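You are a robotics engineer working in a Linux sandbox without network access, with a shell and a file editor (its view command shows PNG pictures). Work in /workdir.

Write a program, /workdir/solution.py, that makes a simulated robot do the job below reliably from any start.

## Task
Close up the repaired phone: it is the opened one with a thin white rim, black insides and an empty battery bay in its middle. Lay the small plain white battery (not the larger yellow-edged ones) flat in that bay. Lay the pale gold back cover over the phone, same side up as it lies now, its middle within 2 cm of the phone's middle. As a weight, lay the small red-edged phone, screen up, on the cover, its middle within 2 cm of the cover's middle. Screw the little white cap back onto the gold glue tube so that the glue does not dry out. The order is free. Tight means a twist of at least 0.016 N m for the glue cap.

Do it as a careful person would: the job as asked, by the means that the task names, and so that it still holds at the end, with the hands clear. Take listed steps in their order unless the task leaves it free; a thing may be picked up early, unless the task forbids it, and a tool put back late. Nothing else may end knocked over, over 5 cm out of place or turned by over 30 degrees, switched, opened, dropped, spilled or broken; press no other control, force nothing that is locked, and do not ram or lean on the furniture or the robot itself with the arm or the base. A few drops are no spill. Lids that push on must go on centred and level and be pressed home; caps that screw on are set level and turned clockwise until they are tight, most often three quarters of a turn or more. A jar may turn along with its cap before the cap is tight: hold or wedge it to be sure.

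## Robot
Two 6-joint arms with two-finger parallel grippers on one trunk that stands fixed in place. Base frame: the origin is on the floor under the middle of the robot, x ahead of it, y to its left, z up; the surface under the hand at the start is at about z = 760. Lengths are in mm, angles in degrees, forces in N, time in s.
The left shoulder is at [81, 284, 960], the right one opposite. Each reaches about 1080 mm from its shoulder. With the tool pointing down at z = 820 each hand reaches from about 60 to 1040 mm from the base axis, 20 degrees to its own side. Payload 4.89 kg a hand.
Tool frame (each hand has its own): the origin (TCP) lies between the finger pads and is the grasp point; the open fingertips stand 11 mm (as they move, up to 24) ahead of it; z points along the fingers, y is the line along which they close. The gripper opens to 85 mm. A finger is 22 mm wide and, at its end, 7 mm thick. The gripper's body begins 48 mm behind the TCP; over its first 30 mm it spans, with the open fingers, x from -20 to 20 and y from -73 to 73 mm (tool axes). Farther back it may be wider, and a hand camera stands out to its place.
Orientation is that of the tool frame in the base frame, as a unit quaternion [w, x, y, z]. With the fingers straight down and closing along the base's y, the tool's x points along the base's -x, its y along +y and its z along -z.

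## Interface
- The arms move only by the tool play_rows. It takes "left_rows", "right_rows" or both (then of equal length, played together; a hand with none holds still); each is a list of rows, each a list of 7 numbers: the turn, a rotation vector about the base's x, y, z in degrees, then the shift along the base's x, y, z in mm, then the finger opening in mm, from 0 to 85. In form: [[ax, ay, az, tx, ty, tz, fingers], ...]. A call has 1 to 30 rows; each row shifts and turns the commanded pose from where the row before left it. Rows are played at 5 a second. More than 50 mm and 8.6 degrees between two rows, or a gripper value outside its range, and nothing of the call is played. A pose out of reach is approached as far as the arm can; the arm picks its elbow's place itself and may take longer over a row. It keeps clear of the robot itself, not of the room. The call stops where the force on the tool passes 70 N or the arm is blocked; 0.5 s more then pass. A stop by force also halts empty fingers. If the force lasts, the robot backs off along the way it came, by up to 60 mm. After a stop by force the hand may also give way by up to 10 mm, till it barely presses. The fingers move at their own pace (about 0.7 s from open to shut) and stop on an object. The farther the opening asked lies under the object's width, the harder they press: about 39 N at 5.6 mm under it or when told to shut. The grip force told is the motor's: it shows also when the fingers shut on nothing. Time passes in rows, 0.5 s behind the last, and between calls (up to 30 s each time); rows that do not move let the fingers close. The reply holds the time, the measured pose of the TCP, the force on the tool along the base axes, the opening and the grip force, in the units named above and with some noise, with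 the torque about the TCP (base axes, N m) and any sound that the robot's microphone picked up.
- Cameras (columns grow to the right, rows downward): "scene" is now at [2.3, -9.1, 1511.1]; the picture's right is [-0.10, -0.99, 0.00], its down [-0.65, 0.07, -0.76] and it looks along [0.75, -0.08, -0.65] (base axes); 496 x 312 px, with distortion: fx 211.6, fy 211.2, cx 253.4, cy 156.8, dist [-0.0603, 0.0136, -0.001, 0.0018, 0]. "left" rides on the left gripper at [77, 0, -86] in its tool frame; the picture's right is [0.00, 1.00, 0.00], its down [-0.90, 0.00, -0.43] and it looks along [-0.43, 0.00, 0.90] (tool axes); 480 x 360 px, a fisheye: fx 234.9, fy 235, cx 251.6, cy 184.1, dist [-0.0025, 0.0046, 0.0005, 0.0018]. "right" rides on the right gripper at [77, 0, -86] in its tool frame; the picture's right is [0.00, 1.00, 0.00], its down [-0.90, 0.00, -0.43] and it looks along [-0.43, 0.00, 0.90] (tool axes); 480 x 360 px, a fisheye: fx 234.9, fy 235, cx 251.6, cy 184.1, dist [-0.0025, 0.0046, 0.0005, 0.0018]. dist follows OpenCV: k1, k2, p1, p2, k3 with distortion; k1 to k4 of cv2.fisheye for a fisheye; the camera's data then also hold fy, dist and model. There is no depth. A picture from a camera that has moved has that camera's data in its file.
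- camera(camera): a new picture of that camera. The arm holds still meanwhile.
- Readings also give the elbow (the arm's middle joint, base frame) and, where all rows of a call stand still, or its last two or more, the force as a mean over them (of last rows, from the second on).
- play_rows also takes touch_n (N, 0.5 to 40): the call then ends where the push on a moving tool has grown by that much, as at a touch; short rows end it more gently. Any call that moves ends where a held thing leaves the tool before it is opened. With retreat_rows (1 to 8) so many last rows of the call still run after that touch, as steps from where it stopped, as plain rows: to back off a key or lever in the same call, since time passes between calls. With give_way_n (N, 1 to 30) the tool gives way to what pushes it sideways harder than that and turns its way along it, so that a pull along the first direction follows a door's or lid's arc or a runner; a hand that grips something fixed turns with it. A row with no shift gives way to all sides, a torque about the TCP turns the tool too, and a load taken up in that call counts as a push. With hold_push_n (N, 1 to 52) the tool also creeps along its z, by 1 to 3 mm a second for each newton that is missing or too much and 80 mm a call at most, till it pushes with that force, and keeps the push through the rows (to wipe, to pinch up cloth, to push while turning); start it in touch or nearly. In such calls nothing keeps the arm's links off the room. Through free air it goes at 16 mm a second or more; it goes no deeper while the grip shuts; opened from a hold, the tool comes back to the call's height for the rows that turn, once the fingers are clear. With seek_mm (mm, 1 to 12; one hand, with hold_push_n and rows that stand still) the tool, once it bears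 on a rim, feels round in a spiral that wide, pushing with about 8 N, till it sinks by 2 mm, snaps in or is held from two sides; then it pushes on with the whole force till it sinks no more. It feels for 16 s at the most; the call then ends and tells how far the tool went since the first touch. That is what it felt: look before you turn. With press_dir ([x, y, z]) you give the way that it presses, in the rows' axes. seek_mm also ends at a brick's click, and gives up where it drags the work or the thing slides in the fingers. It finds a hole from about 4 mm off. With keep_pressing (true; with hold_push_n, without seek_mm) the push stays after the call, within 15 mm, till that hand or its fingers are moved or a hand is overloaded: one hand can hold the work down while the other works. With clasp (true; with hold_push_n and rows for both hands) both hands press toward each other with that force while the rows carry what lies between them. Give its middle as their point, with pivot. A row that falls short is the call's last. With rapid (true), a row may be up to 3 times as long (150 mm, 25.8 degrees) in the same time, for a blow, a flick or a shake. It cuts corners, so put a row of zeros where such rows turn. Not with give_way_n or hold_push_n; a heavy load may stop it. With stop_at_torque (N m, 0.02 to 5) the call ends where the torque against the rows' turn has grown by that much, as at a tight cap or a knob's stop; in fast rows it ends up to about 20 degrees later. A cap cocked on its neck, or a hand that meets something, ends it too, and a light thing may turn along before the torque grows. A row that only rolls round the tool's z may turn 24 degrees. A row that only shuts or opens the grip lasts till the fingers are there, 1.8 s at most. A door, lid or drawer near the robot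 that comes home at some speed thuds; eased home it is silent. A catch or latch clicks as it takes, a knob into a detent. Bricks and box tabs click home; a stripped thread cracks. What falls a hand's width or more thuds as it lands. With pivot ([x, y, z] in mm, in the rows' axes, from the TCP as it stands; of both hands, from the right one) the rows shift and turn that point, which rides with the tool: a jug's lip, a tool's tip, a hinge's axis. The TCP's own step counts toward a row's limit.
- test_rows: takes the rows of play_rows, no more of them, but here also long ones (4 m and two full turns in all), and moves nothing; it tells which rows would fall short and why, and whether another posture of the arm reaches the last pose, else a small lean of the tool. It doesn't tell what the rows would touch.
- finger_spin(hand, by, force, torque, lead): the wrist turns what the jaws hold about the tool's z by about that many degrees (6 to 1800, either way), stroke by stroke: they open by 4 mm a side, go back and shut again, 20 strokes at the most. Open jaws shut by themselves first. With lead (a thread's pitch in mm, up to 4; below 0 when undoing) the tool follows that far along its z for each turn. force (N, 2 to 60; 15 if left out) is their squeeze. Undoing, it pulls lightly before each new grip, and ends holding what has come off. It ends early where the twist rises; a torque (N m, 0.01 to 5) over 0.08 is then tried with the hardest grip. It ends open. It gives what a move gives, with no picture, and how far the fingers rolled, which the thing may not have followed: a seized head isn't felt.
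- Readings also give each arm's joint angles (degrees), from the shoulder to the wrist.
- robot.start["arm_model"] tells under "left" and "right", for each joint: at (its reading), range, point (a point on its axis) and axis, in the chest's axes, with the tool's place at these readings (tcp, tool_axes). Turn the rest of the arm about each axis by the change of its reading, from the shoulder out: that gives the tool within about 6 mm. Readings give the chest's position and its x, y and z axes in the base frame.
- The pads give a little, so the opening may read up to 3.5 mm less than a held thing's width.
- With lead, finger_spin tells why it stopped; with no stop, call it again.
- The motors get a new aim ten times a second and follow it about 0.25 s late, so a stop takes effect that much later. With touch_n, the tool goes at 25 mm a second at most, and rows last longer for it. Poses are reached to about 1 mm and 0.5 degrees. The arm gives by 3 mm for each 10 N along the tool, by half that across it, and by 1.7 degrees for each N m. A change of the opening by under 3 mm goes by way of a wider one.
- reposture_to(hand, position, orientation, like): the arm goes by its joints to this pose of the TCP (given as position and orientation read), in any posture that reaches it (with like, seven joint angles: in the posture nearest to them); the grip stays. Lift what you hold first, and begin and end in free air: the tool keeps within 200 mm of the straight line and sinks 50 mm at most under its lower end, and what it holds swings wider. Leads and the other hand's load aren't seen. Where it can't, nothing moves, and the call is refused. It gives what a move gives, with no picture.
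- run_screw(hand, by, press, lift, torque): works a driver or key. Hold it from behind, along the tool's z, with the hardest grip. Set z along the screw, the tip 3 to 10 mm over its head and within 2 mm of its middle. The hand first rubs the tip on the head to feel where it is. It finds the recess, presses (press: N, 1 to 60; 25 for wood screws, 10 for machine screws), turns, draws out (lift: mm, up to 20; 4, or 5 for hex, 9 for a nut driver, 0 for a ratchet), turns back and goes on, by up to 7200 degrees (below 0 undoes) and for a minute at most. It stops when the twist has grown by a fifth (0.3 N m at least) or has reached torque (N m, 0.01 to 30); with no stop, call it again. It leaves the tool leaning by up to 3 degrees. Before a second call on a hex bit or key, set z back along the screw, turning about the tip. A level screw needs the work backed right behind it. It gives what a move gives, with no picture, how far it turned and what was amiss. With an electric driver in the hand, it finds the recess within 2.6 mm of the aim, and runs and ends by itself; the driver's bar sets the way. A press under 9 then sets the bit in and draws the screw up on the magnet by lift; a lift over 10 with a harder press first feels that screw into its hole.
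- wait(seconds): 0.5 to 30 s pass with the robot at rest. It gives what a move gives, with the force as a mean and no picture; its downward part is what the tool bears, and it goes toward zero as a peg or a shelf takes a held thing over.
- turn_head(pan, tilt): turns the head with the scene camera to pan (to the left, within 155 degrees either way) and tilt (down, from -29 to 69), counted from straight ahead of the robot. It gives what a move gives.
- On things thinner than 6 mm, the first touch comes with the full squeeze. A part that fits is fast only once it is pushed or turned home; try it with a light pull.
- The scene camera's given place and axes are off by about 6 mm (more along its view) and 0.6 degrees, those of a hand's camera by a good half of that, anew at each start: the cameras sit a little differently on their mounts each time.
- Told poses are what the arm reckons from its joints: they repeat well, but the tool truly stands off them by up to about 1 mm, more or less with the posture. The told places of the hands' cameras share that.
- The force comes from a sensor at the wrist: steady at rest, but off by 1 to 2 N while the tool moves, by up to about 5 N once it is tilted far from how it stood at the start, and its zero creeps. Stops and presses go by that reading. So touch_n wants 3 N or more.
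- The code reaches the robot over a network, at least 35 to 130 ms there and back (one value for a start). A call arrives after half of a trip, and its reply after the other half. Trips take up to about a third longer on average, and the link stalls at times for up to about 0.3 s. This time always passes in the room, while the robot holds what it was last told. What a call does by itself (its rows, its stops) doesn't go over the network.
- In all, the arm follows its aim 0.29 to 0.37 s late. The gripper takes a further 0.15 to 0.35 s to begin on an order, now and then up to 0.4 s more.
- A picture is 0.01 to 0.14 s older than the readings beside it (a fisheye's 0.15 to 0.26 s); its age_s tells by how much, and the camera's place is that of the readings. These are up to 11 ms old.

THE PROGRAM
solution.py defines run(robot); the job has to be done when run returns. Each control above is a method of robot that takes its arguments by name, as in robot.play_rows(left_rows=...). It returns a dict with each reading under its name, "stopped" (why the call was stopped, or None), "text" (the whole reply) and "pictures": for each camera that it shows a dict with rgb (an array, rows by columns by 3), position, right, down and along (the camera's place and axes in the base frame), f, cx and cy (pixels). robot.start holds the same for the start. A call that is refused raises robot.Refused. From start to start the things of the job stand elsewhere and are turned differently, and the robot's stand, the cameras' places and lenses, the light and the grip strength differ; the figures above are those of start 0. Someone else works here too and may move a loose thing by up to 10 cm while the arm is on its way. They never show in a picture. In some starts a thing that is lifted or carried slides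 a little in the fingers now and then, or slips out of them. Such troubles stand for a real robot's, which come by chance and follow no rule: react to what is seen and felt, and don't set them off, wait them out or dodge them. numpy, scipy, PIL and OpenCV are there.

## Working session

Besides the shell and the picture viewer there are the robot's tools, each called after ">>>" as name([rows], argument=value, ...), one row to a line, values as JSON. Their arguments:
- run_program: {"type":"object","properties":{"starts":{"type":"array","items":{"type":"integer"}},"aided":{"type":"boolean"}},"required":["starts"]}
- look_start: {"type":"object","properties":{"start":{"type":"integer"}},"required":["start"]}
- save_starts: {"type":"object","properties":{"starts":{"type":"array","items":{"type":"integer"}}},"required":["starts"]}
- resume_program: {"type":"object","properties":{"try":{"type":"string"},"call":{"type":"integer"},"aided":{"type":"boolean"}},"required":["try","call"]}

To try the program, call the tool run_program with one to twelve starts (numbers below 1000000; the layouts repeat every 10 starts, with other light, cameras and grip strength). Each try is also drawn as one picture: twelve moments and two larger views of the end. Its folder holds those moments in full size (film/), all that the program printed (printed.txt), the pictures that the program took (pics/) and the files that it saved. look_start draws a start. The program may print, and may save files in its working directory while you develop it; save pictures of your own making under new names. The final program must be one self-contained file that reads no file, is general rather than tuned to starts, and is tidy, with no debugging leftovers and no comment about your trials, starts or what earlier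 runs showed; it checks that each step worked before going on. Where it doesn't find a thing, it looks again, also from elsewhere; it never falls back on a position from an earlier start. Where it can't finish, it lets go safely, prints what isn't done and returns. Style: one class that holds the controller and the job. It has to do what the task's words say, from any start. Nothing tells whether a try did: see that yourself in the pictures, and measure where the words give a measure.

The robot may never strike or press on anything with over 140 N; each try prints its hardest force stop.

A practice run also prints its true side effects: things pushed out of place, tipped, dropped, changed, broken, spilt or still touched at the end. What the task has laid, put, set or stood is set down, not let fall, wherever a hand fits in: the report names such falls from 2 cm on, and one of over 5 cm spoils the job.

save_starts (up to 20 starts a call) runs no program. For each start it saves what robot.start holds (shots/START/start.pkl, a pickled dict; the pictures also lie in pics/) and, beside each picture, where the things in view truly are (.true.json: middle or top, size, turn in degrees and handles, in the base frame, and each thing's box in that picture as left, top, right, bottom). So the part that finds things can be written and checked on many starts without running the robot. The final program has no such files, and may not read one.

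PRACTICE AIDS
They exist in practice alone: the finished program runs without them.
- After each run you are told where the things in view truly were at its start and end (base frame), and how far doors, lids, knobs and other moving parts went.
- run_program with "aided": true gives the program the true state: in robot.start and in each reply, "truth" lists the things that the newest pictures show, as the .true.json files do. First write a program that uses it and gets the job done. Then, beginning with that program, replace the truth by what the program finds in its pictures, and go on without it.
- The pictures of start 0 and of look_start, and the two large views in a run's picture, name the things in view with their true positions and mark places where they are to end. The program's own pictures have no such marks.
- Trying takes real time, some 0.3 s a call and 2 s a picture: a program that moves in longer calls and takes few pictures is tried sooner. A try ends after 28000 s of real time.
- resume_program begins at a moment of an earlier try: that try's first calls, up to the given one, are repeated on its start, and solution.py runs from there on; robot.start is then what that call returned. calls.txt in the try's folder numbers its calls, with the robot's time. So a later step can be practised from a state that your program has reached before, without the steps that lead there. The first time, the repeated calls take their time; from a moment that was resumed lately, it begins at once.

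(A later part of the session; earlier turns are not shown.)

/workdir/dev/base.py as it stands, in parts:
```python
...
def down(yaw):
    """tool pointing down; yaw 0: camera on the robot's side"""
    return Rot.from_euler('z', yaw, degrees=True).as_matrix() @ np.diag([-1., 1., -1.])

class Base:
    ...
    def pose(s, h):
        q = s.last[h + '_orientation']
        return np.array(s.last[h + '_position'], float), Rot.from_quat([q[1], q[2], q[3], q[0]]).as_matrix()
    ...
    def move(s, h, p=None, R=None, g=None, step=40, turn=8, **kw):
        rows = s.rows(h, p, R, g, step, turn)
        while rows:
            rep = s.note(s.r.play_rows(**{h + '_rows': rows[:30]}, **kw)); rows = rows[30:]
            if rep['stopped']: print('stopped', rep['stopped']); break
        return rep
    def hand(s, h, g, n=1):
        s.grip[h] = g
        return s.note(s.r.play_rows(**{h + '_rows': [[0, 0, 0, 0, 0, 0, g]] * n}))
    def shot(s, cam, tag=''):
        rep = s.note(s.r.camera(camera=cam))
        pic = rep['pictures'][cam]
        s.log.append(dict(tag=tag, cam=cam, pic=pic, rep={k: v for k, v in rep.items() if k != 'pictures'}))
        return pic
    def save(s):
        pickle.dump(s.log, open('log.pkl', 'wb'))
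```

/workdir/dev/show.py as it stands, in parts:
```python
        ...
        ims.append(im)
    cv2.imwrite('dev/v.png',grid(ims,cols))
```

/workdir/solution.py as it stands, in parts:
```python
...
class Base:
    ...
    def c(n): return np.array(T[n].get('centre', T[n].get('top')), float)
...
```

>>> run_program(starts=[0,1,2,3,4,5,6,7,8,9], aided=true)

```text
start 0: the program ran to its end; ended at 84 s after 69 calls; force stops 0; side effects: none; picture: runs/004_start0/film.png
truly, at the start (base frame, mm): spare battery middle [585.0, 361.0, 762.0], turned 72.0 degrees; battery bay top [855.0, 226.0, 776.0], turned -90.0 degrees; back cover middle [721.0, 244.0, 763.0], turned -90.0 degrees; opened phone middle [874.0, 227.0, 776.0], turned -90.0 degrees; phone middle [545.0, -22.0, 765.0], turned -90.0 degrees; glue tube middle [719.0, -3.0, 769.0], turned -45.0 degrees; glue cap middle [720.0, -130.0, 771.0], turned -90.0 degrees; screwdriver middle [849.0, 325.0, 775.0], turned -155.0 degrees; speaker module middle [811.0, 227.0, 778.0], turned -90.0 degrees; board cover middle [918.0, 227.0, 778.0], turned -90.0 degrees; backless phone middle [978.0, 401.0, 783.0], turned -87.0 degrees; long phone frame middle [977.0, 399.0, 775.0], turned -85.0 degrees; nylon spudger middle [979.0, 356.0, 774.0], turned -87.0 degrees; screw dish middle [715.0, -475.0, 767.0], turned -90.0 degrees; pry stick middle [989.0, 332.0, 773.0], turned -94.0 degrees; pry lever middle [993.0, 318.0, 774.0], turned -97.0 degrees
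truly, at the end (base frame, mm): spare battery middle [585.0, 361.0, 762.0], turned 72.0 degrees; battery bay top [855.0, 226.0, 776.0], turned -90.0 degrees; back cover middle [721.0, 244.0, 763.0], turned -90.0 degrees; opened phone middle [874.0, 227.0, 776.0], turned -90.0 degrees; phone middle [545.0, -22.0, 765.0], turned -90.0 degrees; glue tube middle [719.0, -3.0, 769.0], turned -45.0 degrees; screw dish middle [715.0, -475.0, 767.0], turned -90.0 degrees; screwdriver middle [849.0, 325.0, 775.0], turned -155.0 degrees; temperature dial middle [813.0, -578.0, 790.0], turned to 0.0 degrees (shut 0.0, open 120.0); speaker module middle [811.0, 227.0, 778.0], turned -90.0 degrees; glue cap middle [720.0, -130.0, 771.0], turned -90.0 degrees; power key middle [565.0, -53.0, 765.0], slid to -0.0 (shut 0.0, open 1.0)
truly, parts that move: wallet flap turns from 178 (shut) to 0 (open) degrees: 0 at the start, 0 to 0 on the way, 0 at the end; tweezer leg turns from 0 (shut) to 3 (open) degrees: -0 at the start, -0 to -0 on the way, -0 at the end; swivel cap turns from 0 (shut) to 360 (open) degrees: 0 at the start, 0 to 0 on the way, 0 at the end; power key slides from 0 (shut) to 1 (open) mm: -0 at the start, -0 to -0 on the way, -0 at the end; temperature dial turns from 0 (shut) to 120 (open) degrees: 0 at the start, 0 to 0 on the way, 0 at the end; warming plate switch turns from -12 (shut) to 12 (open) degrees: -12 at the start, -12 to -12 on the way, -12 at the end

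start 1: the program ran to its end; ended at 87 s after 69 calls; force stops 0; side effects: none; picture: runs/004_start1/film.png
truly, at the start (base frame, mm): spare battery middle [600.0, 332.0, 762.0], turned 108.0 degrees; battery bay top [855.0, 126.0, 776.0], turned -90.0 degrees; back cover middle [493.0, 68.0, 763.0], turned -90.0 degrees; opened phone middle [874.0, 127.0, 776.0], turned -90.0 degrees; phone middle [586.0, -61.0, 765.0], turned -90.0 degrees; glue tube middle [719.0, -103.0, 769.0], turned -45.0 degrees; glue cap middle [720.0, -230.0, 771.0], turned -90.0 degrees; speaker module middle [811.0, 127.0, 778.0], turned -90.0 degrees; screwdriver middle [849.0, 225.0, 775.0], turned -155.0 degrees; opening strip middle [879.0, -31.0, 772.0], turned -85.0 degrees; bit wallet middle [945.0, -202.0, 778.0], turned -93.0 degrees; wallet flap middle [939.0, -305.0, 773.0], turned to 0.0 degrees (shut 178.0, open 0.0)
truly, at the end (base frame, mm): spare battery middle [600.0, 332.0, 762.0], turned 108.0 degrees; battery bay top [855.0, 126.0, 776.0], turned -90.0 degrees; back cover middle [493.0, 68.0, 763.0], turned -90.0 degrees; opened phone middle [874.0, 127.0, 776.0], turned -90.0 degrees; phone middle [586.0, -61.0, 765.0], turned -90.0 degrees; glue tube middle [719.0, -103.0, 769.0], turned -45.0 degrees; glue cap middle [720.0, -230.0, 771.0], turned -90.0 degrees; screw dish middle [715.0, -575.0, 767.0], turned -90.0 degrees; power key middle [606.0, -92.0, 765.0], slid to -0.0 (shut 0.0, open 1.0); screwdriver middle [849.0, 225.0, 775.0], turned -155.0 degrees; temperature dial middle [813.0, -678.0, 790.0], turned to 0.0 degrees (shut 0.0, open 120.0); speaker module middle [811.0, 127.0, 778.0], turned -90.0 degrees
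truly, parts that move: wallet flap turns from 178 (shut) to 0 (open) degrees: 0 at the start, 0 to 0 on the way, 0 at the end; tweezer leg turns from 0 (shut) to 3 (open) degrees: -0 at the start, -0 to -0 on the way, -0 at the end; swivel cap turns from 0 (shut) to 360 (open) degrees: 0 at the start, 0 to 0 on the way, 0 at the end; power key slides from 0 (shut) to 1 (open) mm: -0 at the start, -0 to -0 on the way, -0 at the end; temperature dial turns from 0 (shut) to 120 (open) degrees: 0 at the start, 0 to 0 on the way, 0 at the end

start 2: the program ran to its end; ended at 90 s after 69 calls; force stops 0; side effects: none; picture: runs/004_start2/film.png
truly, at the start (base frame, mm): spare battery middle [516.0, 179.0, 762.0], turned 9.0 degrees; battery bay top [905.0, 126.0, 776.0], turned -90.0 degrees; back cover middle [654.0, 228.0, 763.0], turned -90.0 degrees; opened phone middle [924.0, 127.0, 776.0], turned -90.0 degrees; phone middle [515.0, -4.0, 765.0], turned -90.0 degrees; glue tube middle [769.0, -103.0, 769.0], turned -45.0 degrees; glue cap middle [770.0, -230.0, 771.0], turned -90.0 degrees; screwdriver middle [899.0, 225.0, 775.0], turned -155.0 degrees; speaker module middle [861.0, 127.0, 778.0], turned -90.0 degrees; backless phone middle [1028.0, 300.0, 783.0], turned -87.0 degrees; long phone frame middle [1027.0, 299.0, 775.0], turned -85.0 degrees; board cover middle [968.0, 127.0, 778.0], turned -90.0 degrees; nylon spudger middle [1029.0, 256.0, 774.0], turned -87.0 degrees; opening strip middle [929.0, -31.0, 772.0], turned -85.0 degrees; screw dish middle [765.0, -575.0, 767.0], turned -90.0 degrees; pry stick middle [1039.0, 232.0, 773.0], turned -94.0 degrees
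truly, at the end (base frame, mm): spare battery middle [516.0, 179.0, 762.0], turned 9.0 degrees; battery bay top [905.0, 126.0, 776.0], turned -90.0 degrees; back cover middle [654.0, 228.0, 763.0], turned -90.0 degrees; opened phone middle [924.0, 127.0, 776.0], turned -90.0 degrees; phone middle [515.0, -4.0, 765.0], turned -90.0 degrees; glue tube middle [769.0, -103.0, 769.0], turned -45.0 degrees; glue cap middle [770.0, -230.0, 771.0], turned -90.0 degrees; screw dish middle [765.0, -575.0, 767.0], turned -90.0 degrees; power key middle [535.0, -35.0, 765.0], slid to -0.0 (shut 0.0, open 1.0); screwdriver middle [899.0, 225.0, 775.0], turned -155.0 degrees
truly, parts that move: wallet flap turns from 178 (shut) to 0 (open) degrees: 0 at the start, 0 to 0 on the way, 0 at the end; tweezer leg turns from 0 (shut) to 3 (open) degrees: -0 at the start, -0 to -0 on the way, -0 at the end; swivel cap turns from 0 (shut) to 360 (open) degrees: 0 at the start, 0 to 0 on the way, 0 at the end; power key slides from 0 (shut) to 1 (open) mm: -0 at the start, -0 to -0 on the way, -0 at the end

start 3: the program ran to its end; ended at 90 s after 69 calls; force stops 0; side effects: none; picture: runs/004_start3/film.png
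truly, at the start (base frame, mm): spare battery middle [429.0, 331.0, 762.0], turned -144.0 degrees; battery bay top [805.0, 126.0, 776.0], turned -90.0 degrees; back cover middle [483.0, 57.0, 763.0], turned -90.0 degrees; opened phone middle [824.0, 127.0, 776.0], turned -90.0 degrees; phone middle [553.0, -157.0, 765.0], turned -90.0 degrees; glue tube middle [669.0, -103.0, 769.0], turned -45.0 degrees; swivel cap middle [774.0, 279.0, 775.0], turned to 0.0 degrees (shut 0.0, open 360.0); glue cap middle [670.0, -230.0, 771.0], turned -90.0 degrees; screwdriver middle [799.0, 225.0, 775.0], turned -155.0 degrees; speaker module middle [761.0, 127.0, 778.0], turned -90.0 degrees; star bit middle [862.0, -242.0, 776.0], turned -93.0 degrees; star bit middle [863.0, -219.0, 776.0], turned -93.0 degrees; wallet flap middle [889.0, -305.0, 773.0], turned to 0.0 degrees (shut 178.0, open 0.0); flat bit middle [864.0, -204.0, 776.0], turned -93.0 degrees; board cover middle [868.0, 127.0, 778.0], turned -90.0 degrees; bit wallet middle [895.0, -202.0, 778.0], turned -93.0 degrees
truly, at the end (base frame, mm): spare battery middle [429.0, 331.0, 762.0], turned -144.0 degrees; battery bay top [805.0, 126.0, 776.0], turned -90.0 degrees; back cover middle [483.0, 57.0, 763.0], turned -90.0 degrees; opened phone middle [824.0, 127.0, 776.0], turned -90.0 degrees; phone middle [553.0, -157.0, 765.0], turned -90.0 degrees; glue tube middle [669.0, -103.0, 769.0], turned -45.0 degrees; glue cap middle [670.0, -230.0, 771.0], turned -90.0 degrees; screw dish middle [665.0, -575.0, 767.0], turned -90.0 degrees; power key middle [573.0, -188.0, 765.0], slid to -0.0 (shut 0.0, open 1.0); screwdriver middle [799.0, 225.0, 775.0], turned -155.0 degrees; temperature dial middle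 [763.0, -678.0, 790.0], turned to 0.0 degrees (shut 0.0, open 120.0); speaker module middle [761.0, 127.0, 778.0], turned -90.0 degrees; wallet flap middle [889.0, -305.0, 773.0], turned to 0.0 degrees (shut 178.0, open 0.0); warming plate switch middle [772.0, -715.0, 791.0], turned to -12.0 degrees (shut -12.0, open 12.0); backless phone middle [928.0, 301.0, 783.0], turned -87.0 degrees
truly, parts that move: swivel cap turns from 0 (shut) to 360 (open) degrees: 0 at the start, 0 to 0 on the way, 0 at the end; wallet flap turns from 178 (shut) to 0 (open) degrees: 0 at the start, 0 to 0 on the way, 0 at the end; tweezer leg turns from 0 (shut) to 3 (open) degrees: -0 at the start, -0 to -0 on the way, -0 at the end; temperature dial turns from 0 (shut) to 120 (open) degrees: 0 at the start, 0 to 0 on the way, 0 at the end; power key slides from 0 (shut) to 1 (open) mm: -0 at the start, -0 to -0 on the way, -0 at the end; warming plate switch turns from -12 (shut) to 12 (open) degrees: -12 at the start, -12 to -12 on the way, -12 at the end

start 4: the program ran to its end; ended at 83 s after 69 calls; force stops 0; side effects: none; picture: runs/004_start4/film.png
truly, at the start (base frame, mm): spare battery middle [614.0, 154.0, 762.0], turned 70.0 degrees; battery bay top [805.0, 126.0, 776.0], turned -90.0 degrees; back cover middle [427.0, 101.0, 763.0], turned -90.0 degrees; opened phone middle [824.0, 127.0, 776.0], turned -90.0 degrees; phone middle [615.0, 62.0, 765.0], turned -90.0 degrees; glue tube middle [669.0, -103.0, 769.0], turned -45.0 degrees; glue cap middle [670.0, -230.0, 771.0], turned -90.0 degrees; wallet flap middle [889.0, -305.0, 773.0], turned to 0.0 degrees (shut 178.0, open 0.0); bit wallet middle [895.0, -202.0, 778.0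], turned -93.0 degrees; speaker module middle [761.0, 127.0, 778.0], turned -90.0 degrees; screwdriver middle [799.0, 225.0, 775.0], turned -155.0 degrees; opening strip middle [829.0, -31.0, 772.0], turned -85.0 degrees; tweezer leg middle [839.0, 17.0, 776.0], turned to -0.0 degrees (shut 0.0, open 3.0); tweezers middle [848.0, 18.0, 772.0], turned -106.0 degrees; screw dish middle [665.0, -575.0, 767.0], turned -90.0 degrees; pointed spudger middle [880.0, -3.0, 775.0], turned -81.0 degrees
truly, at the end (base frame, mm): spare battery middle [614.0, 154.0, 762.0], turned 70.0 degrees; battery bay top [805.0, 126.0, 776.0], turned -90.0 degrees; back cover middle [427.0, 101.0, 763.0], turned -90.0 degrees; opened phone middle [824.0, 127.0, 776.0], turned -90.0 degrees; phone middle [615.0, 62.0, 765.0], turned -90.0 degrees; glue tube middle [669.0, -103.0, 769.0], turned -45.0 degrees; glue cap middle [670.0, -230.0, 771.0], turned -90.0 degrees; screw dish middle [665.0, -575.0, 767.0], turned -90.0 degrees; screwdriver middle [799.0, 225.0, 775.0], turned -155.0 degrees; temperature dial middle [763.0, -678.0, 790.0], turned to 0.0 degrees (shut 0.0, open 120.0); speaker module middle [761.0, 127.0, 778.0], turned -90.0 degrees; wallet flap middle [889.0, -305.0, 773.0], turned to 0.0 degrees (shut 178.0, open 0.0); warming plate switch middle [772.0, -715.0, 791.0], turned to -12.0 degrees (shut -12.0, open 12.0); backless phone middle [928.0, 301.0, 783.0], turned -87.0 degrees
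truly, parts that move: wallet flap turns from 178 (shut) to 0 (open) degrees: 0 at the start, 0 to 0 on the way, 0 at the end; tweezer leg turns from 0 (shut) to 3 (open) degrees: -0 at the start, -0 to -0 on the way, -0 at the end; clamp jaw turns from 0 (shut) to 20 (open) degrees: -0.2 at the start, -0.2 to -0.2 on the way, -0.2 at the end; swivel cap turns from 0 (shut) to 360 (open) degrees: 0 at the start, 0 to 0 on the way, 0 at the end; power key slides from 0 (shut) to 1 (open) mm: -0 at the start, -0 to -0 on the way, -0 at the end; temperature dial turns from 0 (shut) to 120 (open) degrees: 0 at the start, 0 to 0 on the way, 0 at the end; warming plate switch turns from -12 (shut) to 12 (open) degrees: -12 at the start, -12 to -12 on the way, -12 at the end

start 5: the program ran to its end; ended at 84 s after 69 calls; force stops 0; side effects: none; picture: runs/004_start5/film.png
truly, at the start (base frame, mm): spare battery middle [469.0, 317.0, 762.0], turned -44.0 degrees; battery bay top [855.0, 226.0, 776.0], turned -90.0 degrees; back cover middle [639.0, 106.0, 763.0], turned -90.0 degrees; opened phone middle [874.0, 227.0, 776.0], turned -90.0 degrees; phone middle [512.0, -36.0, 765.0], turned -90.0 degrees; glue tube middle [719.0, -3.0, 769.0], turned -45.0 degrees; glue cap middle [720.0, -130.0, 771.0], turned -90.0 degrees; speaker module middle [811.0, 227.0, 778.0], turned -90.0 degrees; screwdriver middle [849.0, 325.0, 775.0], turned -155.0 degrees; screw dish middle [715.0, -475.0, 767.0], turned -90.0 degrees; board cover middle [918.0, 227.0, 778.0], turned -90.0 degrees
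truly, at the end (base frame, mm): spare battery middle [469.0, 317.0, 762.0], turned -44.0 degrees; battery bay top [855.0, 226.0, 776.0], turned -90.0 degrees; back cover middle [639.0, 106.0, 763.0], turned -90.0 degrees; opened phone middle [874.0, 227.0, 776.0], turned -90.0 degrees; phone middle [512.0, -36.0, 765.0], turned -90.0 degrees; glue tube middle [719.0, -3.0, 769.0], turned -45.0 degrees; screw dish middle [715.0, -475.0, 767.0], turned -90.0 degrees; screwdriver middle [849.0, 325.0, 775.0], turned -155.0 degrees; temperature dial middle [813.0, -578.0, 790.0], turned to 0.0 degrees (shut 0.0, open 120.0); speaker module middle [811.0, 227.0, 778.0], turned -90.0 degrees; glue cap middle [720.0, -130.0, 771.0], turned -90.0 degrees
truly, parts that move: tweezer leg turns from 0 (shut) to 3 (open) degrees: -0 at the start, -0 to -0 on the way, -0 at the end; wallet flap turns from 178 (shut) to 0 (open) degrees: 0 at the start, 0 to 0 on the way, 0 at the end; swivel cap turns from 0 (shut) to 360 (open) degrees: 0 at the start, 0 to 0 on the way, 0 at the end; temperature dial turns from 0 (shut) to 120 (open) degrees: 0 at the start, 0 to 0 on the way, 0 at the end; warming plate switch turns from -12 (shut) to 12 (open) degrees: -12 at the start, -12 to -12 on the way, -12 at the end

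start 6: the program ran to its end; ended at 91 s after 69 calls; force stops 0; side effects: none; picture: runs/004_start6/film.png
truly, at the start (base frame, mm): spare battery middle [516.0, 356.0, 762.0], turned 9.0 degrees; battery bay top [855.0, 126.0, 776.0], turned -90.0 degrees; back cover middle [657.0, -4.0, 763.0], turned -90.0 degrees; opened phone middle [874.0, 127.0, 776.0], turned -90.0 degrees; phone middle [558.0, 75.0, 765.0], turned -90.0 degrees; glue tube middle [719.0, -103.0, 769.0], turned -45.0 degrees; glue cap middle [720.0, -230.0, 771.0], turned -90.0 degrees; wallet flap middle [939.0, -305.0, 773.0], turned to 0.0 degrees (shut 178.0, open 0.0); bit wallet middle [945.0, -202.0, 778.0], turned -93.0 degrees; opening strip middle [879.0, -31.0, 772.0], turned -85.0 degrees; screw dish middle [715.0, -575.0, 767.0], turned -90.0 degrees; tweezer leg middle [889.0, 17.0, 776.0], turned to -0.0 degrees (shut 0.0, open 3.0); tweezers middle [898.0, 18.0, 772.0], turned -106.0 degrees; pointed spudger middle [930.0, -3.0, 775.0], turned -81.0 degrees; swivel cap middle [824.0, 279.0, 775.0], turned to 0.0 degrees (shut 0.0, open 360.0); dust brush middle [952.0, -12.0, 775.0], turned -82.0 degrees
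truly, at the end (base frame, mm): spare battery middle [516.0, 356.0, 762.0], turned 9.0 degrees; battery bay top [855.0, 126.0, 776.0], turned -90.0 degrees; back cover middle [657.0, -4.0, 763.0], turned -90.0 degrees; opened phone middle [874.0, 127.0, 776.0], turned -90.0 degrees; phone middle [558.0, 75.0, 765.0], turned -90.0 degrees; glue tube middle [719.0, -103.0, 769.0], turned -45.0 degrees; glue cap middle [720.0, -230.0, 771.0], turned -90.0 degrees; screw dish middle [715.0, -575.0, 767.0], turned -90.0 degrees; screwdriver middle [849.0, 225.0, 775.0], turned -155.0 degrees; temperature dial middle [813.0, -678.0, 790.0], turned to 0.0 degrees (shut 0.0, open 120.0); speaker module middle [811.0, 127.0, 778.0], turned -90.0 degrees
truly, parts that move: wallet flap turns from 178 (shut) to 0 (open) degrees: 0 at the start, 0 to 0 on the way, 0 at the end; tweezer leg turns from 0 (shut) to 3 (open) degrees: -0 at the start, -0 to -0 on the way, -0 at the end; swivel cap turns from 0 (shut) to 360 (open) degrees: 0 at the start, 0 to 0 on the way, 0 at the end; power key slides from 0 (shut) to 1 (open) mm: -0 at the start, -0 to -0 on the way, -0 at the end; temperature dial turns from 0 (shut) to 120 (open) degrees: 0 at the start, 0 to 0 on the way, 0 at the end

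start 7: the program ran to its end; ended at 85 s after 69 calls; force stops 0; side effects: none; picture: runs/004_start7/film.png
truly, at the start (base frame, mm): spare battery middle [589.0, 187.0, 762.0], turned -32.0 degrees; battery bay top [855.0, 176.0, 776.0], turned -90.0 degrees; back cover middle [563.0, 45.0, 763.0], turned -90.0 degrees; opened phone middle [874.0, 177.0, 776.0], turned -90.0 degrees; phone middle [602.0, -47.0, 765.0], turned -90.0 degrees; glue tube middle [719.0, -53.0, 769.0], turned -45.0 degrees; glue cap middle [720.0, -180.0, 771.0], turned -90.0 degrees; screwdriver middle [849.0, 275.0, 775.0], turned -155.0 degrees; speaker module middle [811.0, 177.0, 778.0], turned -90.0 degrees; backless phone middle [978.0, 351.0, 783.0], turned -87.0 degrees; long phone frame middle [977.0, 349.0, 775.0], turned -85.0 degrees; board cover middle [918.0, 177.0, 778.0], turned -90.0 degrees; nylon spudger middle [979.0, 306.0, 774.0], turned -87.0 degrees; pry stick middle [989.0, 282.0, 773.0], turned -94.0 degrees; steel spudger middle [993.0, 295.0, 773.0], turned -90.0 degrees; pry lever middle [993.0, 268.0, 774.0], turned -97.0 degrees
truly, at the end (base frame, mm): spare battery middle [589.0, 187.0, 762.0], turned -32.0 degrees; battery bay top [855.0, 176.0, 776.0], turned -90.0 degrees; back cover middle [563.0, 45.0, 763.0], turned -90.0 degrees; opened phone middle [874.0, 177.0, 776.0], turned -90.0 degrees; phone middle [602.0, -47.0, 765.0], turned -90.0 degrees; glue tube middle [719.0, -53.0, 769.0], turned -45.0 degrees; screw dish middle [715.0, -525.0, 767.0], turned -90.0 degrees; glue cap middle [720.0, -180.0, 771.0], turned -90.0 degrees; screwdriver middle [849.0, 275.0, 775.0], turned -155.0 degrees; temperature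 dial middle [813.0, -628.0, 790.0], turned to 0.0 degrees (shut 0.0, open 120.0); speaker module middle [811.0, 177.0, 778.0], turned -90.0 degrees; power key middle [622.0, -78.0, 765.0], slid to -0.0 (shut 0.0, open 1.0)
truly, parts that move: tweezer leg turns from 0 (shut) to 3 (open) degrees: -0 at the start, -0 to -0 on the way, -0 at the end; wallet flap turns from 178 (shut) to 0 (open) degrees: 0 at the start, 0 to 0 on the way, 0 at the end; swivel cap turns from 0 (shut) to 360 (open) degrees: 0 at the start, 0 to 0 on the way, 0 at the end; power key slides from 0 (shut) to 1 (open) mm: -0 at the start, -0 to -0 on the way, -0 at the end; temperature dial turns from 0 (shut) to 120 (open) degrees: 0 at the start, 0 to 0 on the way, 0 at the end; warming plate switch turns from -12 (shut) to 12 (open) degrees: -12 at the start, -12 to -12 on the way, -12 at the end

start 8: the program ran to its end; ended at 88 s after 69 calls; force stops 0; side effects: none; picture: runs/004_start8/film.png
truly, at the start (base frame, mm): spare battery middle [514.0, 352.0, 762.0], turned 34.0 degrees; battery bay top [805.0, 126.0, 776.0], turned -90.0 degrees; back cover middle [529.0, -122.0, 763.0], turned -90.0 degrees; opened phone middle [824.0, 127.0, 776.0], turned -90.0 degrees; phone middle [424.0, 80.0, 765.0], turned -90.0 degrees; glue tube middle [669.0, -103.0, 769.0], turned -45.0 degrees; glue cap middle [670.0, -230.0, 771.0], turned -90.0 degrees; screwdriver middle [799.0, 225.0, 775.0], turned -155.0 degrees; speaker module middle [761.0, 127.0, 778.0], turned -90.0 degrees; opening strip middle [829.0, -31.0, 772.0], turned -85.0 degrees; bit wallet middle [895.0, -202.0, 778.0], turned -93.0 degrees; wallet flap middle [889.0, -305.0, 773.0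], turned to 0.0 degrees (shut 178.0, open 0.0); tweezer leg middle [839.0, 17.0, 776.0], turned to -0.0 degrees (shut 0.0, open 3.0); board cover middle [868.0, 127.0, 778.0], turned -90.0 degrees; screw dish middle [665.0, -575.0, 767.0], turned -90.0 degrees; dust brush middle [902.0, -12.0, 775.0], turned -82.0 degrees
truly, at the end (base frame, mm): spare battery middle [514.0, 352.0, 762.0], turned 34.0 degrees; battery bay top [805.0, 126.0, 776.0], turned -90.0 degrees; back cover middle [529.0, -122.0, 763.0], turned -90.0 degrees; opened phone middle [824.0, 127.0, 776.0], turned -90.0 degrees; phone middle [424.0, 80.0, 765.0], turned -90.0 degrees; glue tube middle [669.0, -103.0, 769.0], turned -45.0 degrees; glue cap middle [670.0, -230.0, 771.0], turned -90.0 degrees; screw dish middle [665.0, -575.0, 767.0], turned -90.0 degrees; screwdriver middle [799.0, 225.0, 775.0], turned -155.0 degrees; temperature dial middle [763.0, -678.0, 790.0], turned to 0.0 degrees (shut 0.0, open 120.0); speaker module middle [761.0, 127.0, 778.0], turned -90.0 degrees; wallet flap middle [889.0, -305.0, 773.0], turned to 0.0 degrees (shut 178.0, open 0.0); warming plate switch middle [772.0, -715.0, 791.0], turned to -12.0 degrees (shut -12.0, open 12.0); backless phone middle [928.0, 301.0, 783.0], turned -87.0 degrees
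truly, parts that move: wallet flap turns from 178 (shut) to 0 (open) degrees: 0 at the start, 0 to 0 on the way, 0 at the end; tweezer leg turns from 0 (shut) to 3 (open) degrees: -0 at the start, -0 to -0 on the way, -0 at the end; clamp jaw turns from 0 (shut) to 20 (open) degrees: -0.2 at the start, -0.2 to -0.2 on the way, -0.2 at the end; swivel cap turns from 0 (shut) to 360 (open) degrees: 0 at the start, 0 to 0 on the way, 0 at the end; power key slides from 0 (shut) to 1 (open) mm: -0 at the start, -0 to -0 on the way, -0 at the end; temperature dial turns from 0 (shut) to 120 (open) degrees: 0 at the start, 0 to 0 on the way, 0 at the end; warming plate switch turns from -12 (shut) to 12 (open) degrees: -12 at the start, -12 to -12 on the way, -12 at the end

start 9: the program ran to its end; ended at 90 s after 69 calls; force stops 0; side effects: none; picture: runs/004_start9/film.png
truly, at the start (base frame, mm): spare battery middle [776.0, 436.0, 762.0], turned -22.0 degrees; battery bay top [905.0, 226.0, 776.0], turned -90.0 degrees; back cover middle [538.0, 233.0, 763.0], turned -90.0 degrees; opened phone middle [924.0, 227.0, 776.0], turned -90.0 degrees; phone middle [635.0, -39.0, 765.0], turned -90.0 degrees; glue tube middle [769.0, -3.0, 769.0], turned -45.0 degrees; glue cap middle [770.0, -130.0, 771.0], turned -90.0 degrees; screwdriver middle [899.0, 325.0, 775.0], turned -155.0 degrees; speaker module middle [861.0, 227.0, 778.0], turned -90.0 degrees; screw dish middle [765.0, -475.0, 767.0], turned -90.0 degrees
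truly, at the end (base frame, mm): spare battery middle [776.0, 436.0, 762.0], turned -22.0 degrees; battery bay top [905.0, 226.0, 776.0], turned -90.0 degrees; back cover middle [538.0, 233.0, 763.0], turned -90.0 degrees; opened phone middle [924.0, 227.0, 776.0], turned -90.0 degrees; phone middle [635.0, -39.0, 765.0], turned -90.0 degrees; glue tube middle [769.0, -3.0, 769.0], turned -45.0 degrees; screw dish middle [765.0, -475.0, 767.0], turned -90.0 degrees; temperature dial middle [863.0, -578.0, 790.0], turned to 0.0 degrees (shut 0.0, open 120.0); screwdriver middle [899.0, 325.0, 775.0], turned -155.0 degrees; speaker module middle [861.0, 227.0, 778.0], turned -90.0 degrees; glue cap middle [770.0, -130.0, 771.0], turned -90.0 degrees; power key middle [655.0, -70.0, 765.0], slid to -0.0 (shut 0.0, open 1.0)
truly, parts that move: wallet flap turns from 178 (shut) to 0 (open) degrees: 0 at the start, 0 to 0 on the way, 0 at the end; tweezer leg turns from 0 (shut) to 3 (open) degrees: -0 at the start, -0 to -0 on the way, -0 at the end; swivel cap turns from 0 (shut) to 360 (open) degrees: 0 at the start, 0 to 0 on the way, 0 at the end; power key slides from 0 (shut) to 1 (open) mm: -0 at the start, -0 to -0 on the way, -0 at the end; temperature dial turns from 0 (shut) to 120 (open) degrees: 0 at the start, 0 to 0 on the way, 0 at the end; warming plate switch turns from -12 (shut) to 12 (open) degrees: -12 at the start, -12 to -12 on the way, -12 at the end
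```

```bash
cd /workdir
cat > dev/cal.py <<'E'
import pickle,cv2,numpy as np,sys,time
from scipy.spatial.transform import Rotation as Rot
from scipy.optimize import least_squares
class View:
    def __init__(s,pic,fix=np.zeros(6)):
        s.pic=pic; s.rgb=pic['rgb']
        R=np.array([pic['right'],pic['down'],pic['along']],float).T
        u,_,vt=np.linalg.svd(R); R=u@vt
        s.p=np.array(pic['position'],float)+R@fix[:3]; s.R=R@Rot.from_rotvec(fix[3:6],degrees=True).as_matrix()
        s.f=np.array([pic['f'],pic['fy']]); s.c=np.array([pic['cx'],pic['cy']]); s.k=np.array(pic['dist'])
        if len(fix)>7: s.f=s.f*(1+fix[7]/100)
        if len(fix)>8: s.k=s.k+np.array([fix[8]/100,0,0,0])
    def project(s,P):
        q=(np.asarray(P,float)-s.p)@s.R; r=np.hypot(q[...,0],q[...,1])+1e-9; t=np.arctan2(r,q[...,2]); t2=t*t
        d=t*(1+t2*(s.k[0]+t2*(s.k[1]+t2*(s.k[2]+t2*s.k[3]))))
        return q[...,:2]*(d/r)[...,None]*s.f+s.c
    def ray(s,uv):
        m=(np.asarray(uv,float)-s.c)/s.f; d=np.linalg.norm(m,axis=-1)+1e-9; t=d.copy()
        for _ in range(5):
            t2=t*t; t=d/(1+t2*(s.k[0]+t2*(s.k[1]+t2*(s.k[2]+t2*s.k[3]))))
        return np.concatenate([m*(np.sin(t)/d)[...,None],np.cos(t)[...,None]],-1)@s.R.T
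    def on(s,uv,z):
        r=s.ray(uv); return s.p+r*((z-s.p[2])/r[...,2])[...,None]
    def ortho(s,c,z,half,res,yaw=0,img=None):
        hx,hy=(half,half) if np.isscalar(half) else half
        a=np.arange(-hx,hx+1e-6,res); b=np.arange(-hy,hy+1e-6,res); A,B=np.meshgrid(a,b,indexing='ij')
        cs,sn=np.cos(np.radians(yaw)),np.sin(np.radians(yaw))
        P=np.stack([c[0]+A*cs-B*sn,c[1]+A*sn+B*cs,np.full_like(A,z)],-1)
        uv=s.project(P).astype(np.float32)
        im=cv2.remap(s.rgb if img is None else img,uv[...,0],uv[...,1],cv2.INTER_CUBIC)
        ok=(uv[...,0]>4)&(uv[...,0]<475)&(uv[...,1]>4)&(uv[...,1]<205)&(np.linalg.norm(uv-s.c,axis=-1)<235)
        return im,ok,P,uv
def chroma(rgb):
    l=np.log(cv2.GaussianBlur(rgb.astype(np.float32),(0,0),0.7)+8)
    return np.dstack([l[...,0]-l[...,1],l[...,1]-l[...,2]])
def matches(pics,fix,c,z,search):
    O=[View(p,fix).ortho(c,z,200,1.0,img=chroma(p['rgb'])) for p in pics]
    V=[View(p,fix) for p in pics]
    out=[];h=12
    for i in range(len(pics)):
        a,oka,P,_=O[i]
        m=cv2.erode(oka.astype(np.uint8),np.ones((2*h+1,)*2))
        m&=cv2.blur(np.abs(a).sum(2),(2*h+1,)*2)>0.7
        pts=cv2.goodFeaturesToTrack(np.ascontiguousarray(a[...,0]),150,0.02,12,mask=m,blockSize=11)
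        if pts is None: continue
        for j in range(i+1,len(pics)):
            b,okb,_,_=O[j]; g=h+search
            for x,y in pts[:,0].astype(int):
                if min(x,y)<g or max(x,y)>=a.shape[0]-g or not okb[y-g:y+g+1,x-g:x+g+1].all(): continue
                s=cv2.matchTemplate(b[y-g:y+g+1,x-g:x+g+1],a[y-h:y+h+1,x-h:x+h+1],cv2.TM_CCOEFF_NORMED)
                r,q=np.unravel_index(s.argmax(),s.shape)
                if s[r,q]<0.93 or min(r,q)==0 or max(r,q)==2*search: continue
                w=s[r-1:r+2,q-1:q+2].astype(float)
                gr=np.array([w[2,1]-w[0,1],w[1,2]-w[1,0]])/2; xy=(w[2,2]+w[0,0]-w[0,2]-w[2,0])/4
                H=np.array([[w[2,1]+w[0,1]-2*w[1,1],xy],[xy,w[1,2]+w[1,0]-2*w[1,1]]])
                d=np.array([r,q])-search-np.linalg.solve(H,gr)
                out.append((i,j,*V[i].project(P[y,x]),*V[j].project(P[y,x]+[d[0],d[1],0])))
    return np.array(out)
def solve(pics,c,z0=760,n=7,zs=1e3):
    x=np.zeros(n)
    for search in (14,4):
        M=matches(pics,x,c,z0+x[6],search)
        def res(x):
            V=[View(p,x) for p in pics]; A=np.zeros((len(M),3)); B=A.copy()
            for i,v in enumerate(V):
                A[M[:,0]==i]=v.on(M[M[:,0]==i,2:4],z0+x[6]); B[M[:,1]==i]=v.on(M[M[:,1]==i,4:6],z0+x[6])
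            return np.r_[(A-B)[:,:2].ravel(),x[:3]/20,x[3:6]/2,x[6]/zs]
        r=least_squares(res,x,loss='soft_l1',f_scale=1.0); r=least_squares(res,r.x,loss='cauchy',f_scale=0.4); x=r.x
    return x,len(M),np.median(np.abs(r.fun))
if __name__=='__main__':
    np.set_printoptions(precision=2,suppress=True,linewidth=200)
    out={}
    for s in range(10):
        log=pickle.load(open(f'runs/004_start{s}/log.pkl','rb'))
        for h,y in (('right',-80),('left',220)):
            pics=[l['pic'] for l in log if l['cam']==h and l['tag']=='cal']
            t=time.time(); x,n,m=solve(pics,(620,y)); out[s,h]=x; print(s,h,x,n,round(m,2),round(time.time()-t,1),end=' | ')
            x,n,m=solve(pics,(620,y),n=9); print(x,round(m,2))
    pickle.dump(out,open('dev/cal.pkl','wb'))
E
python3 dev/cal.py
```

```text
0 right [ 3.04  2.25  3.2  -0.38 -0.01 -0.1  -0.43] 215 0.15 0.5 | [ 3.06  1.76  3.11 -0.46 -0.02 -0.09 -0.86  0.64 -0.15] 0.14
0 left [-4.16 -2.15  0.44 -0.3   0.17  0.22 -3.07] 273 0.16 0.5 | [-4.14 -2.29 -1.82 -0.32  0.16  0.24 -3.24  0.72  0.46] 0.15
1 right [-0.54 -1.36  0.13 -0.2   0.08 -0.19 -0.12] 224 0.12 0.5 | [-0.58 -1.45 -1.   -0.21  0.09 -0.22 -0.27  0.3   0.36] 0.12
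1 left [-0.11  1.13 -5.9  -0.21  0.41 -0.1  -1.33] 215 0.11 0.5 | [-0.16  1.07 -6.64 -0.21  0.42 -0.1  -1.42  0.4   0.24] 0.12
2 right [ 0.17  0.59 -2.53 -0.21  0.05 -0.15 -0.2 ] 241 0.15 0.5 | [ 0.13  0.53 -4.69 -0.22  0.06 -0.19 -0.27  0.15  0.97] 0.14
2 left [  1.68  -1.92 -11.69  -0.11   0.04  -0.04  -0.79] 160 0.17 0.4 | [  1.73  -1.97 -11.32  -0.12   0.03  -0.02  -0.8   -0.03  -0.13] 0.17
3 right [-2.32 -4.48  6.67  0.08 -0.07  0.02 -0.45] 224 0.13 0.5 | [-2.35 -4.44  6.06  0.09 -0.07 -0.01 -0.43 -0.    0.19] 0.13
3 left [ 0.8  -3.88 -2.86  0.31  0.19 -0.24 -0.29] 289 0.12 0.5 | [ 0.74 -4.08 -2.16  0.27  0.2  -0.28 -0.47  0.47 -0.36] 0.11
4 right [-2.38  1.15  0.57  0.26  0.36 -0.2  -0.29] 210 0.15 0.5 | [-2.43  1.19  0.4   0.27  0.38 -0.22 -0.23 -0.13  0.17] 0.15
4 left [-2.9   1.44  5.02  0.21  0.13  0.38 -0.75] 277 0.15 0.5 | [-2.96  1.33  4.51  0.21  0.14  0.3  -0.96  0.7   0.03] 0.15
5 right [-0.37 -0.09 -2.04  0.09  0.06 -0.53 -0.65] 229 0.16 0.5 | [-0.39 -0.36 -1.63  0.05  0.06 -0.5  -0.91  0.38 -0.29] 0.16
5 left [ 0.81  2.47  5.39 -0.    0.   -0.34 -0.93] 290 0.13 0.5 | [ 0.8   2.45  4.67 -0.    0.   -0.35 -0.95  0.08  0.25] 0.13
6 right [-1.39  2.65  6.87 -0.12 -0.34 -0.27 -0.19] 199 0.17 0.5 | [-1.43  2.59  5.18 -0.13 -0.33 -0.31 -0.31  0.29  0.56] 0.17
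6 left [-0.61  0.83 -0.67 -0.08  0.26 -0.09 -0.89] 169 0.14 0.4 | [-0.7   0.81 -0.87 -0.08  0.28 -0.14 -0.94  0.27  0.01] 0.14
7 right [ 4.86  3.59  0.36 -0.08 -0.03 -0.3  -0.31] 199 0.21 0.5 | [ 4.84  3.37 -1.59 -0.12 -0.03 -0.32 -0.49  0.4   0.43] 0.22
7 left [-3.18  0.18 -2.88 -0.2   0.2  -0.01 -0.86] 205 0.11 0.5 | [-3.11  0.1  -2.36 -0.21  0.19  0.03 -0.93  0.16 -0.36] 0.11
8 right [ 0.81 -2.53 -0.3  -0.22  0.14  0.16 -1.04] 216 0.19 0.5 | [ 0.64 -2.79 -2.34 -0.26  0.18  0.1  -1.38  0.79  0.62] 0.17
8 left [ 0.01  2.01  1.41 -0.46  0.19 -0.23 -1.67] 311 0.11 0.5 | [ 0.01  2.    1.18 -0.46  0.19 -0.23 -1.68  0.07  0.17] 0.11
9 right [-2.35 -1.91 -3.72  0.08  0.61 -0.17 -0.29] 237 0.15 0.5 | [-2.53 -2.42 -3.29 -0.01  0.65 -0.18 -0.75  0.81 -0.22] 0.14
9 left [ 0.47  0.92  4.43 -0.06  0.18  0.07 -1.3 ] 224 0.14 0.5 | [ 0.51  0.75  3.37 -0.1   0.17  0.08 -1.43  0.32  0.26] 0.13
```

```bash
cd /workdir; cat > dev/truth.py <<'E'
import json
def truth(s):
    th={}
    for k in (s%10,s%10+10):
        for c in ['left','right','scene']:
            for t in json.load(open(f'/workdir/shots/{k}/pics/000_{c}.true.json'))['things']: th[t['name']]=t
    return th
E
cat > dev/geo.py <<'E'
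import sys; sys.path.insert(0,'dev')
from cal import *; from truth import truth; from show import grid
C=pickle.load(open('dev/cal.pkl','rb'))
def ort(s,tag,name,z,half,res,dy=0,k=0):
    log=pickle.load(open(f'runs/004_start{s}/log.pkl','rb')); l=[l for l in log if l['tag']==tag][k]
    t=truth(s)[name]; x=C[s,l['cam']]
    im=View(l['pic'],x).ortho(t['centre'],z+x[6],half,res,t['yaw']+90+dy)[0]
    return im
def ticks(im,half,res):
    im=np.ascontiguousarray(im[...,::-1])
    for ax in (0,1):
        for v in range(-100,101,5):
            p=int(round((v+half[ax])/res))
            if 0<=p<im.shape[ax]:
                L=8 if v%10==0 else 4
                if ax==0: im[p,:L]=(255,255,0); 
                else: im[:L,p]=(255,255,0)
                if v%10==0: cv2.putText(im,str(v),(10,p+3) if ax==0 else (p-8,18),0,0.33,(255,255,0),1)
    return im
if __name__=='__main__':
    ims=[]
    for tag,name,z in (('opened','opened phone',778),('cover','back cover',764),('phone','phone',770)):
        half=(82,45); st=np.mean([ort(s,tag,name,z,half,0.2) for s in (1,3,4,5,6,7,8,9)],0).astype(np.uint8); ims.append(ticks(st,half,0.2))
    cv2.imwrite('dev/v.png',np.hstack(ims))
    ims=[]
    half=(45,40); st=np.mean([ort(s,'battery','spare battery',764,half,0.15) for s in (1,3,4,5,6,7,8,9)],0).astype(np.uint8); ims.append(ticks(st,half,0.15))
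    for k in range(3):
        half=(55,20); st=np.mean([ort(s,'tube','glue tube',769,half,0.15,k=k) for s in range(10)],0).astype(np.uint8); ims.append(ticks(st,half,0.15))
    H=max(i.shape[0] for i in ims)
    cv2.imwrite('dev/v2.png',np.hstack([cv2.copyMakeBorder(i,0,H-i.shape[0],0,0,0) for i in ims]))
E
python3 dev/geo.py
```

```text
(no output)
```

View /workdir/dev/v.png

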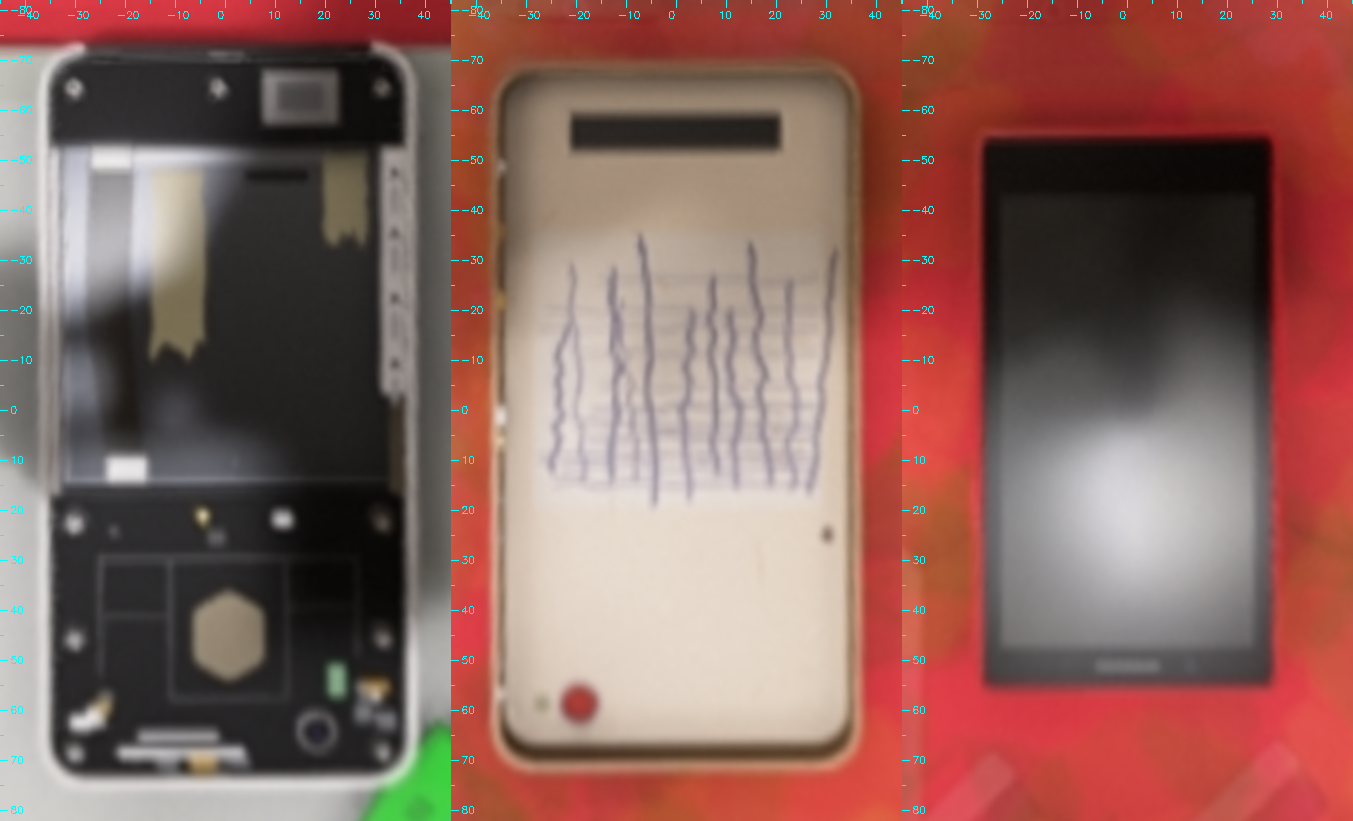

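View /workdir/dev/v2.png

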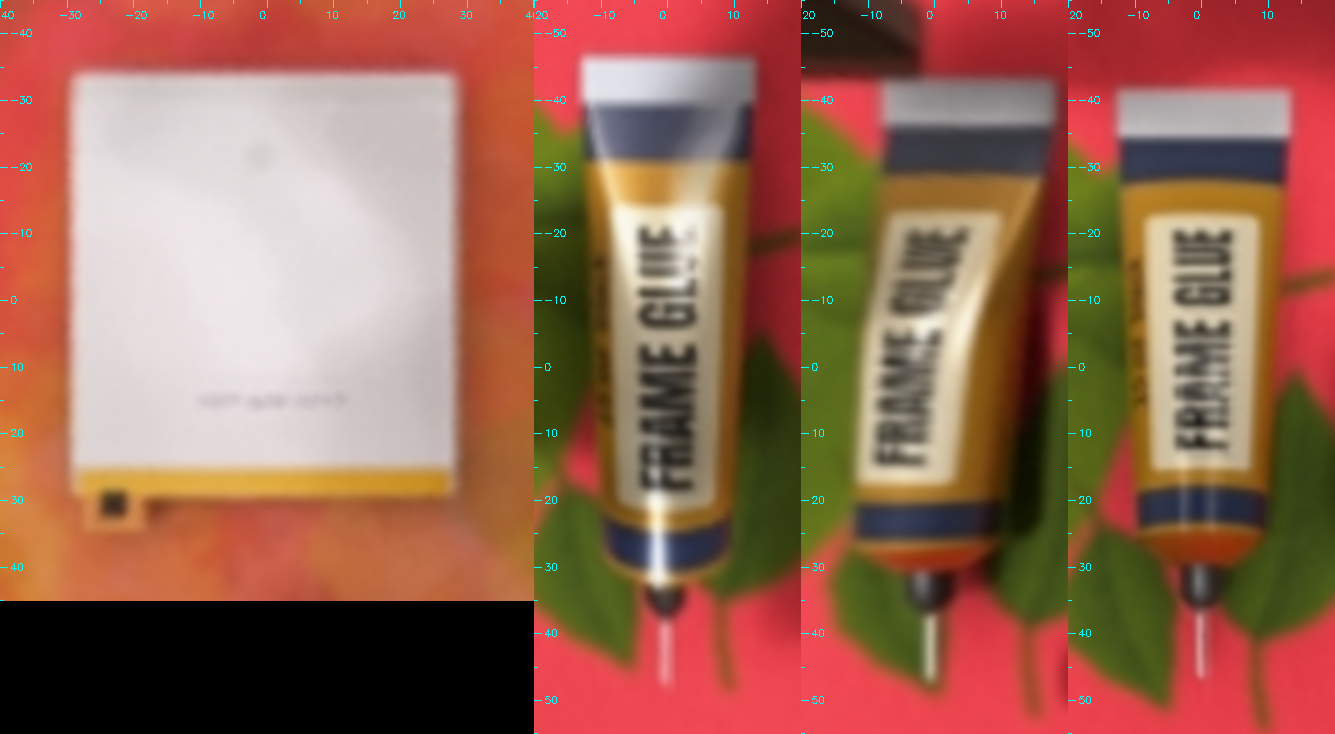

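```bash
cd /workdir
cat dev/base.py > solution.py; cat >> solution.py <<'E'

def tip(g): return 24 - 57 + np.sqrt(57**2 - (g/2 - 6)**2)

def run(robot):
    b = Base(robot); T = b.truth; h='left'
    def c(n): return np.array(T[n].get('centre', T[n].get('top')), float)
    def st(tag, h='left'):
        r=b.last; print(tag, r['t'], r[h+'_position'], r[h+'_force'], r[h+'_torque'], r[h+'_opening'], r[h+'_gripper_force'], r['stopped'])
    def look(n):
        b.shot(h, n); t=T[n]; print('   ', n, t['centre'], t['yaw'], t['tilt'], t['foot_top_z'])
    def pick(n, du, w, lift, pre):
        yaw = T[n]['yaw'] + 90; yaw=(yaw+180)%360-180
        p = c(n) + du*np.array([np.cos(np.radians(yaw)), np.sin(np.radians(yaw)), 0])
        b.move(h, [p[0],p[1],840], down(yaw), g=pre); look(n)
        b.move(h, [p[0],p[1],766+tip(pre)], down(yaw))
        b.move(h, [p[0],p[1],755+tip(pre)], down(yaw), step=1.5, touch_n=3); st('touch')
        z = b.pose(h)[0][2]-tip(pre)
        b.move(h, [p[0],p[1],z+lift+tip(w)], down(yaw)); st('pre')
        b.hand(h, w-8); st('shut'); look(n)
        b.move(h, [p[0],p[1],z+tip(w)+45], down(yaw), step=15); st('up'); look(n)
    def place(n, p, z, w, lift):
        b.move(h, [p[0],p[1],760+45+tip(w)], down(0), step=25); look(n)
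        b.move(h, [p[0],p[1],z+lift+tip(w)+7], down(0), step=15); st('over')
        b.move(h, [p[0],p[1],z+lift+tip(w)-5], down(0), step=1, touch_n=3); st('touch'); print('  tips at', b.pose(h)[0][2]-tip(w)); look(n)
        b.hand(h, w+8); st('open'); look(n)
        b.move(h, [p[0]+20,p[1],860], down(0), step=25); look(n)
    b.move('right', [560,-400,1020], down(0))
    pick('spare battery', -2.4, 58, 1.0, 74)
    place('spare battery', c('battery bay'), 776, 58, 1.0)
    pick('back cover', 0, 73, 1.0, 85)
    place('back cover', c('opened phone'), 780, 73, 1.0)
    pick('phone', -4, 62, 4.5, 78)
    place('phone', c('back cover')-[4,0,0], 781, 62, 4.5)
    for n in ('spare battery','back cover','opened phone'): print(T[n])
    b.save()
E
```

```text
(no output)
```

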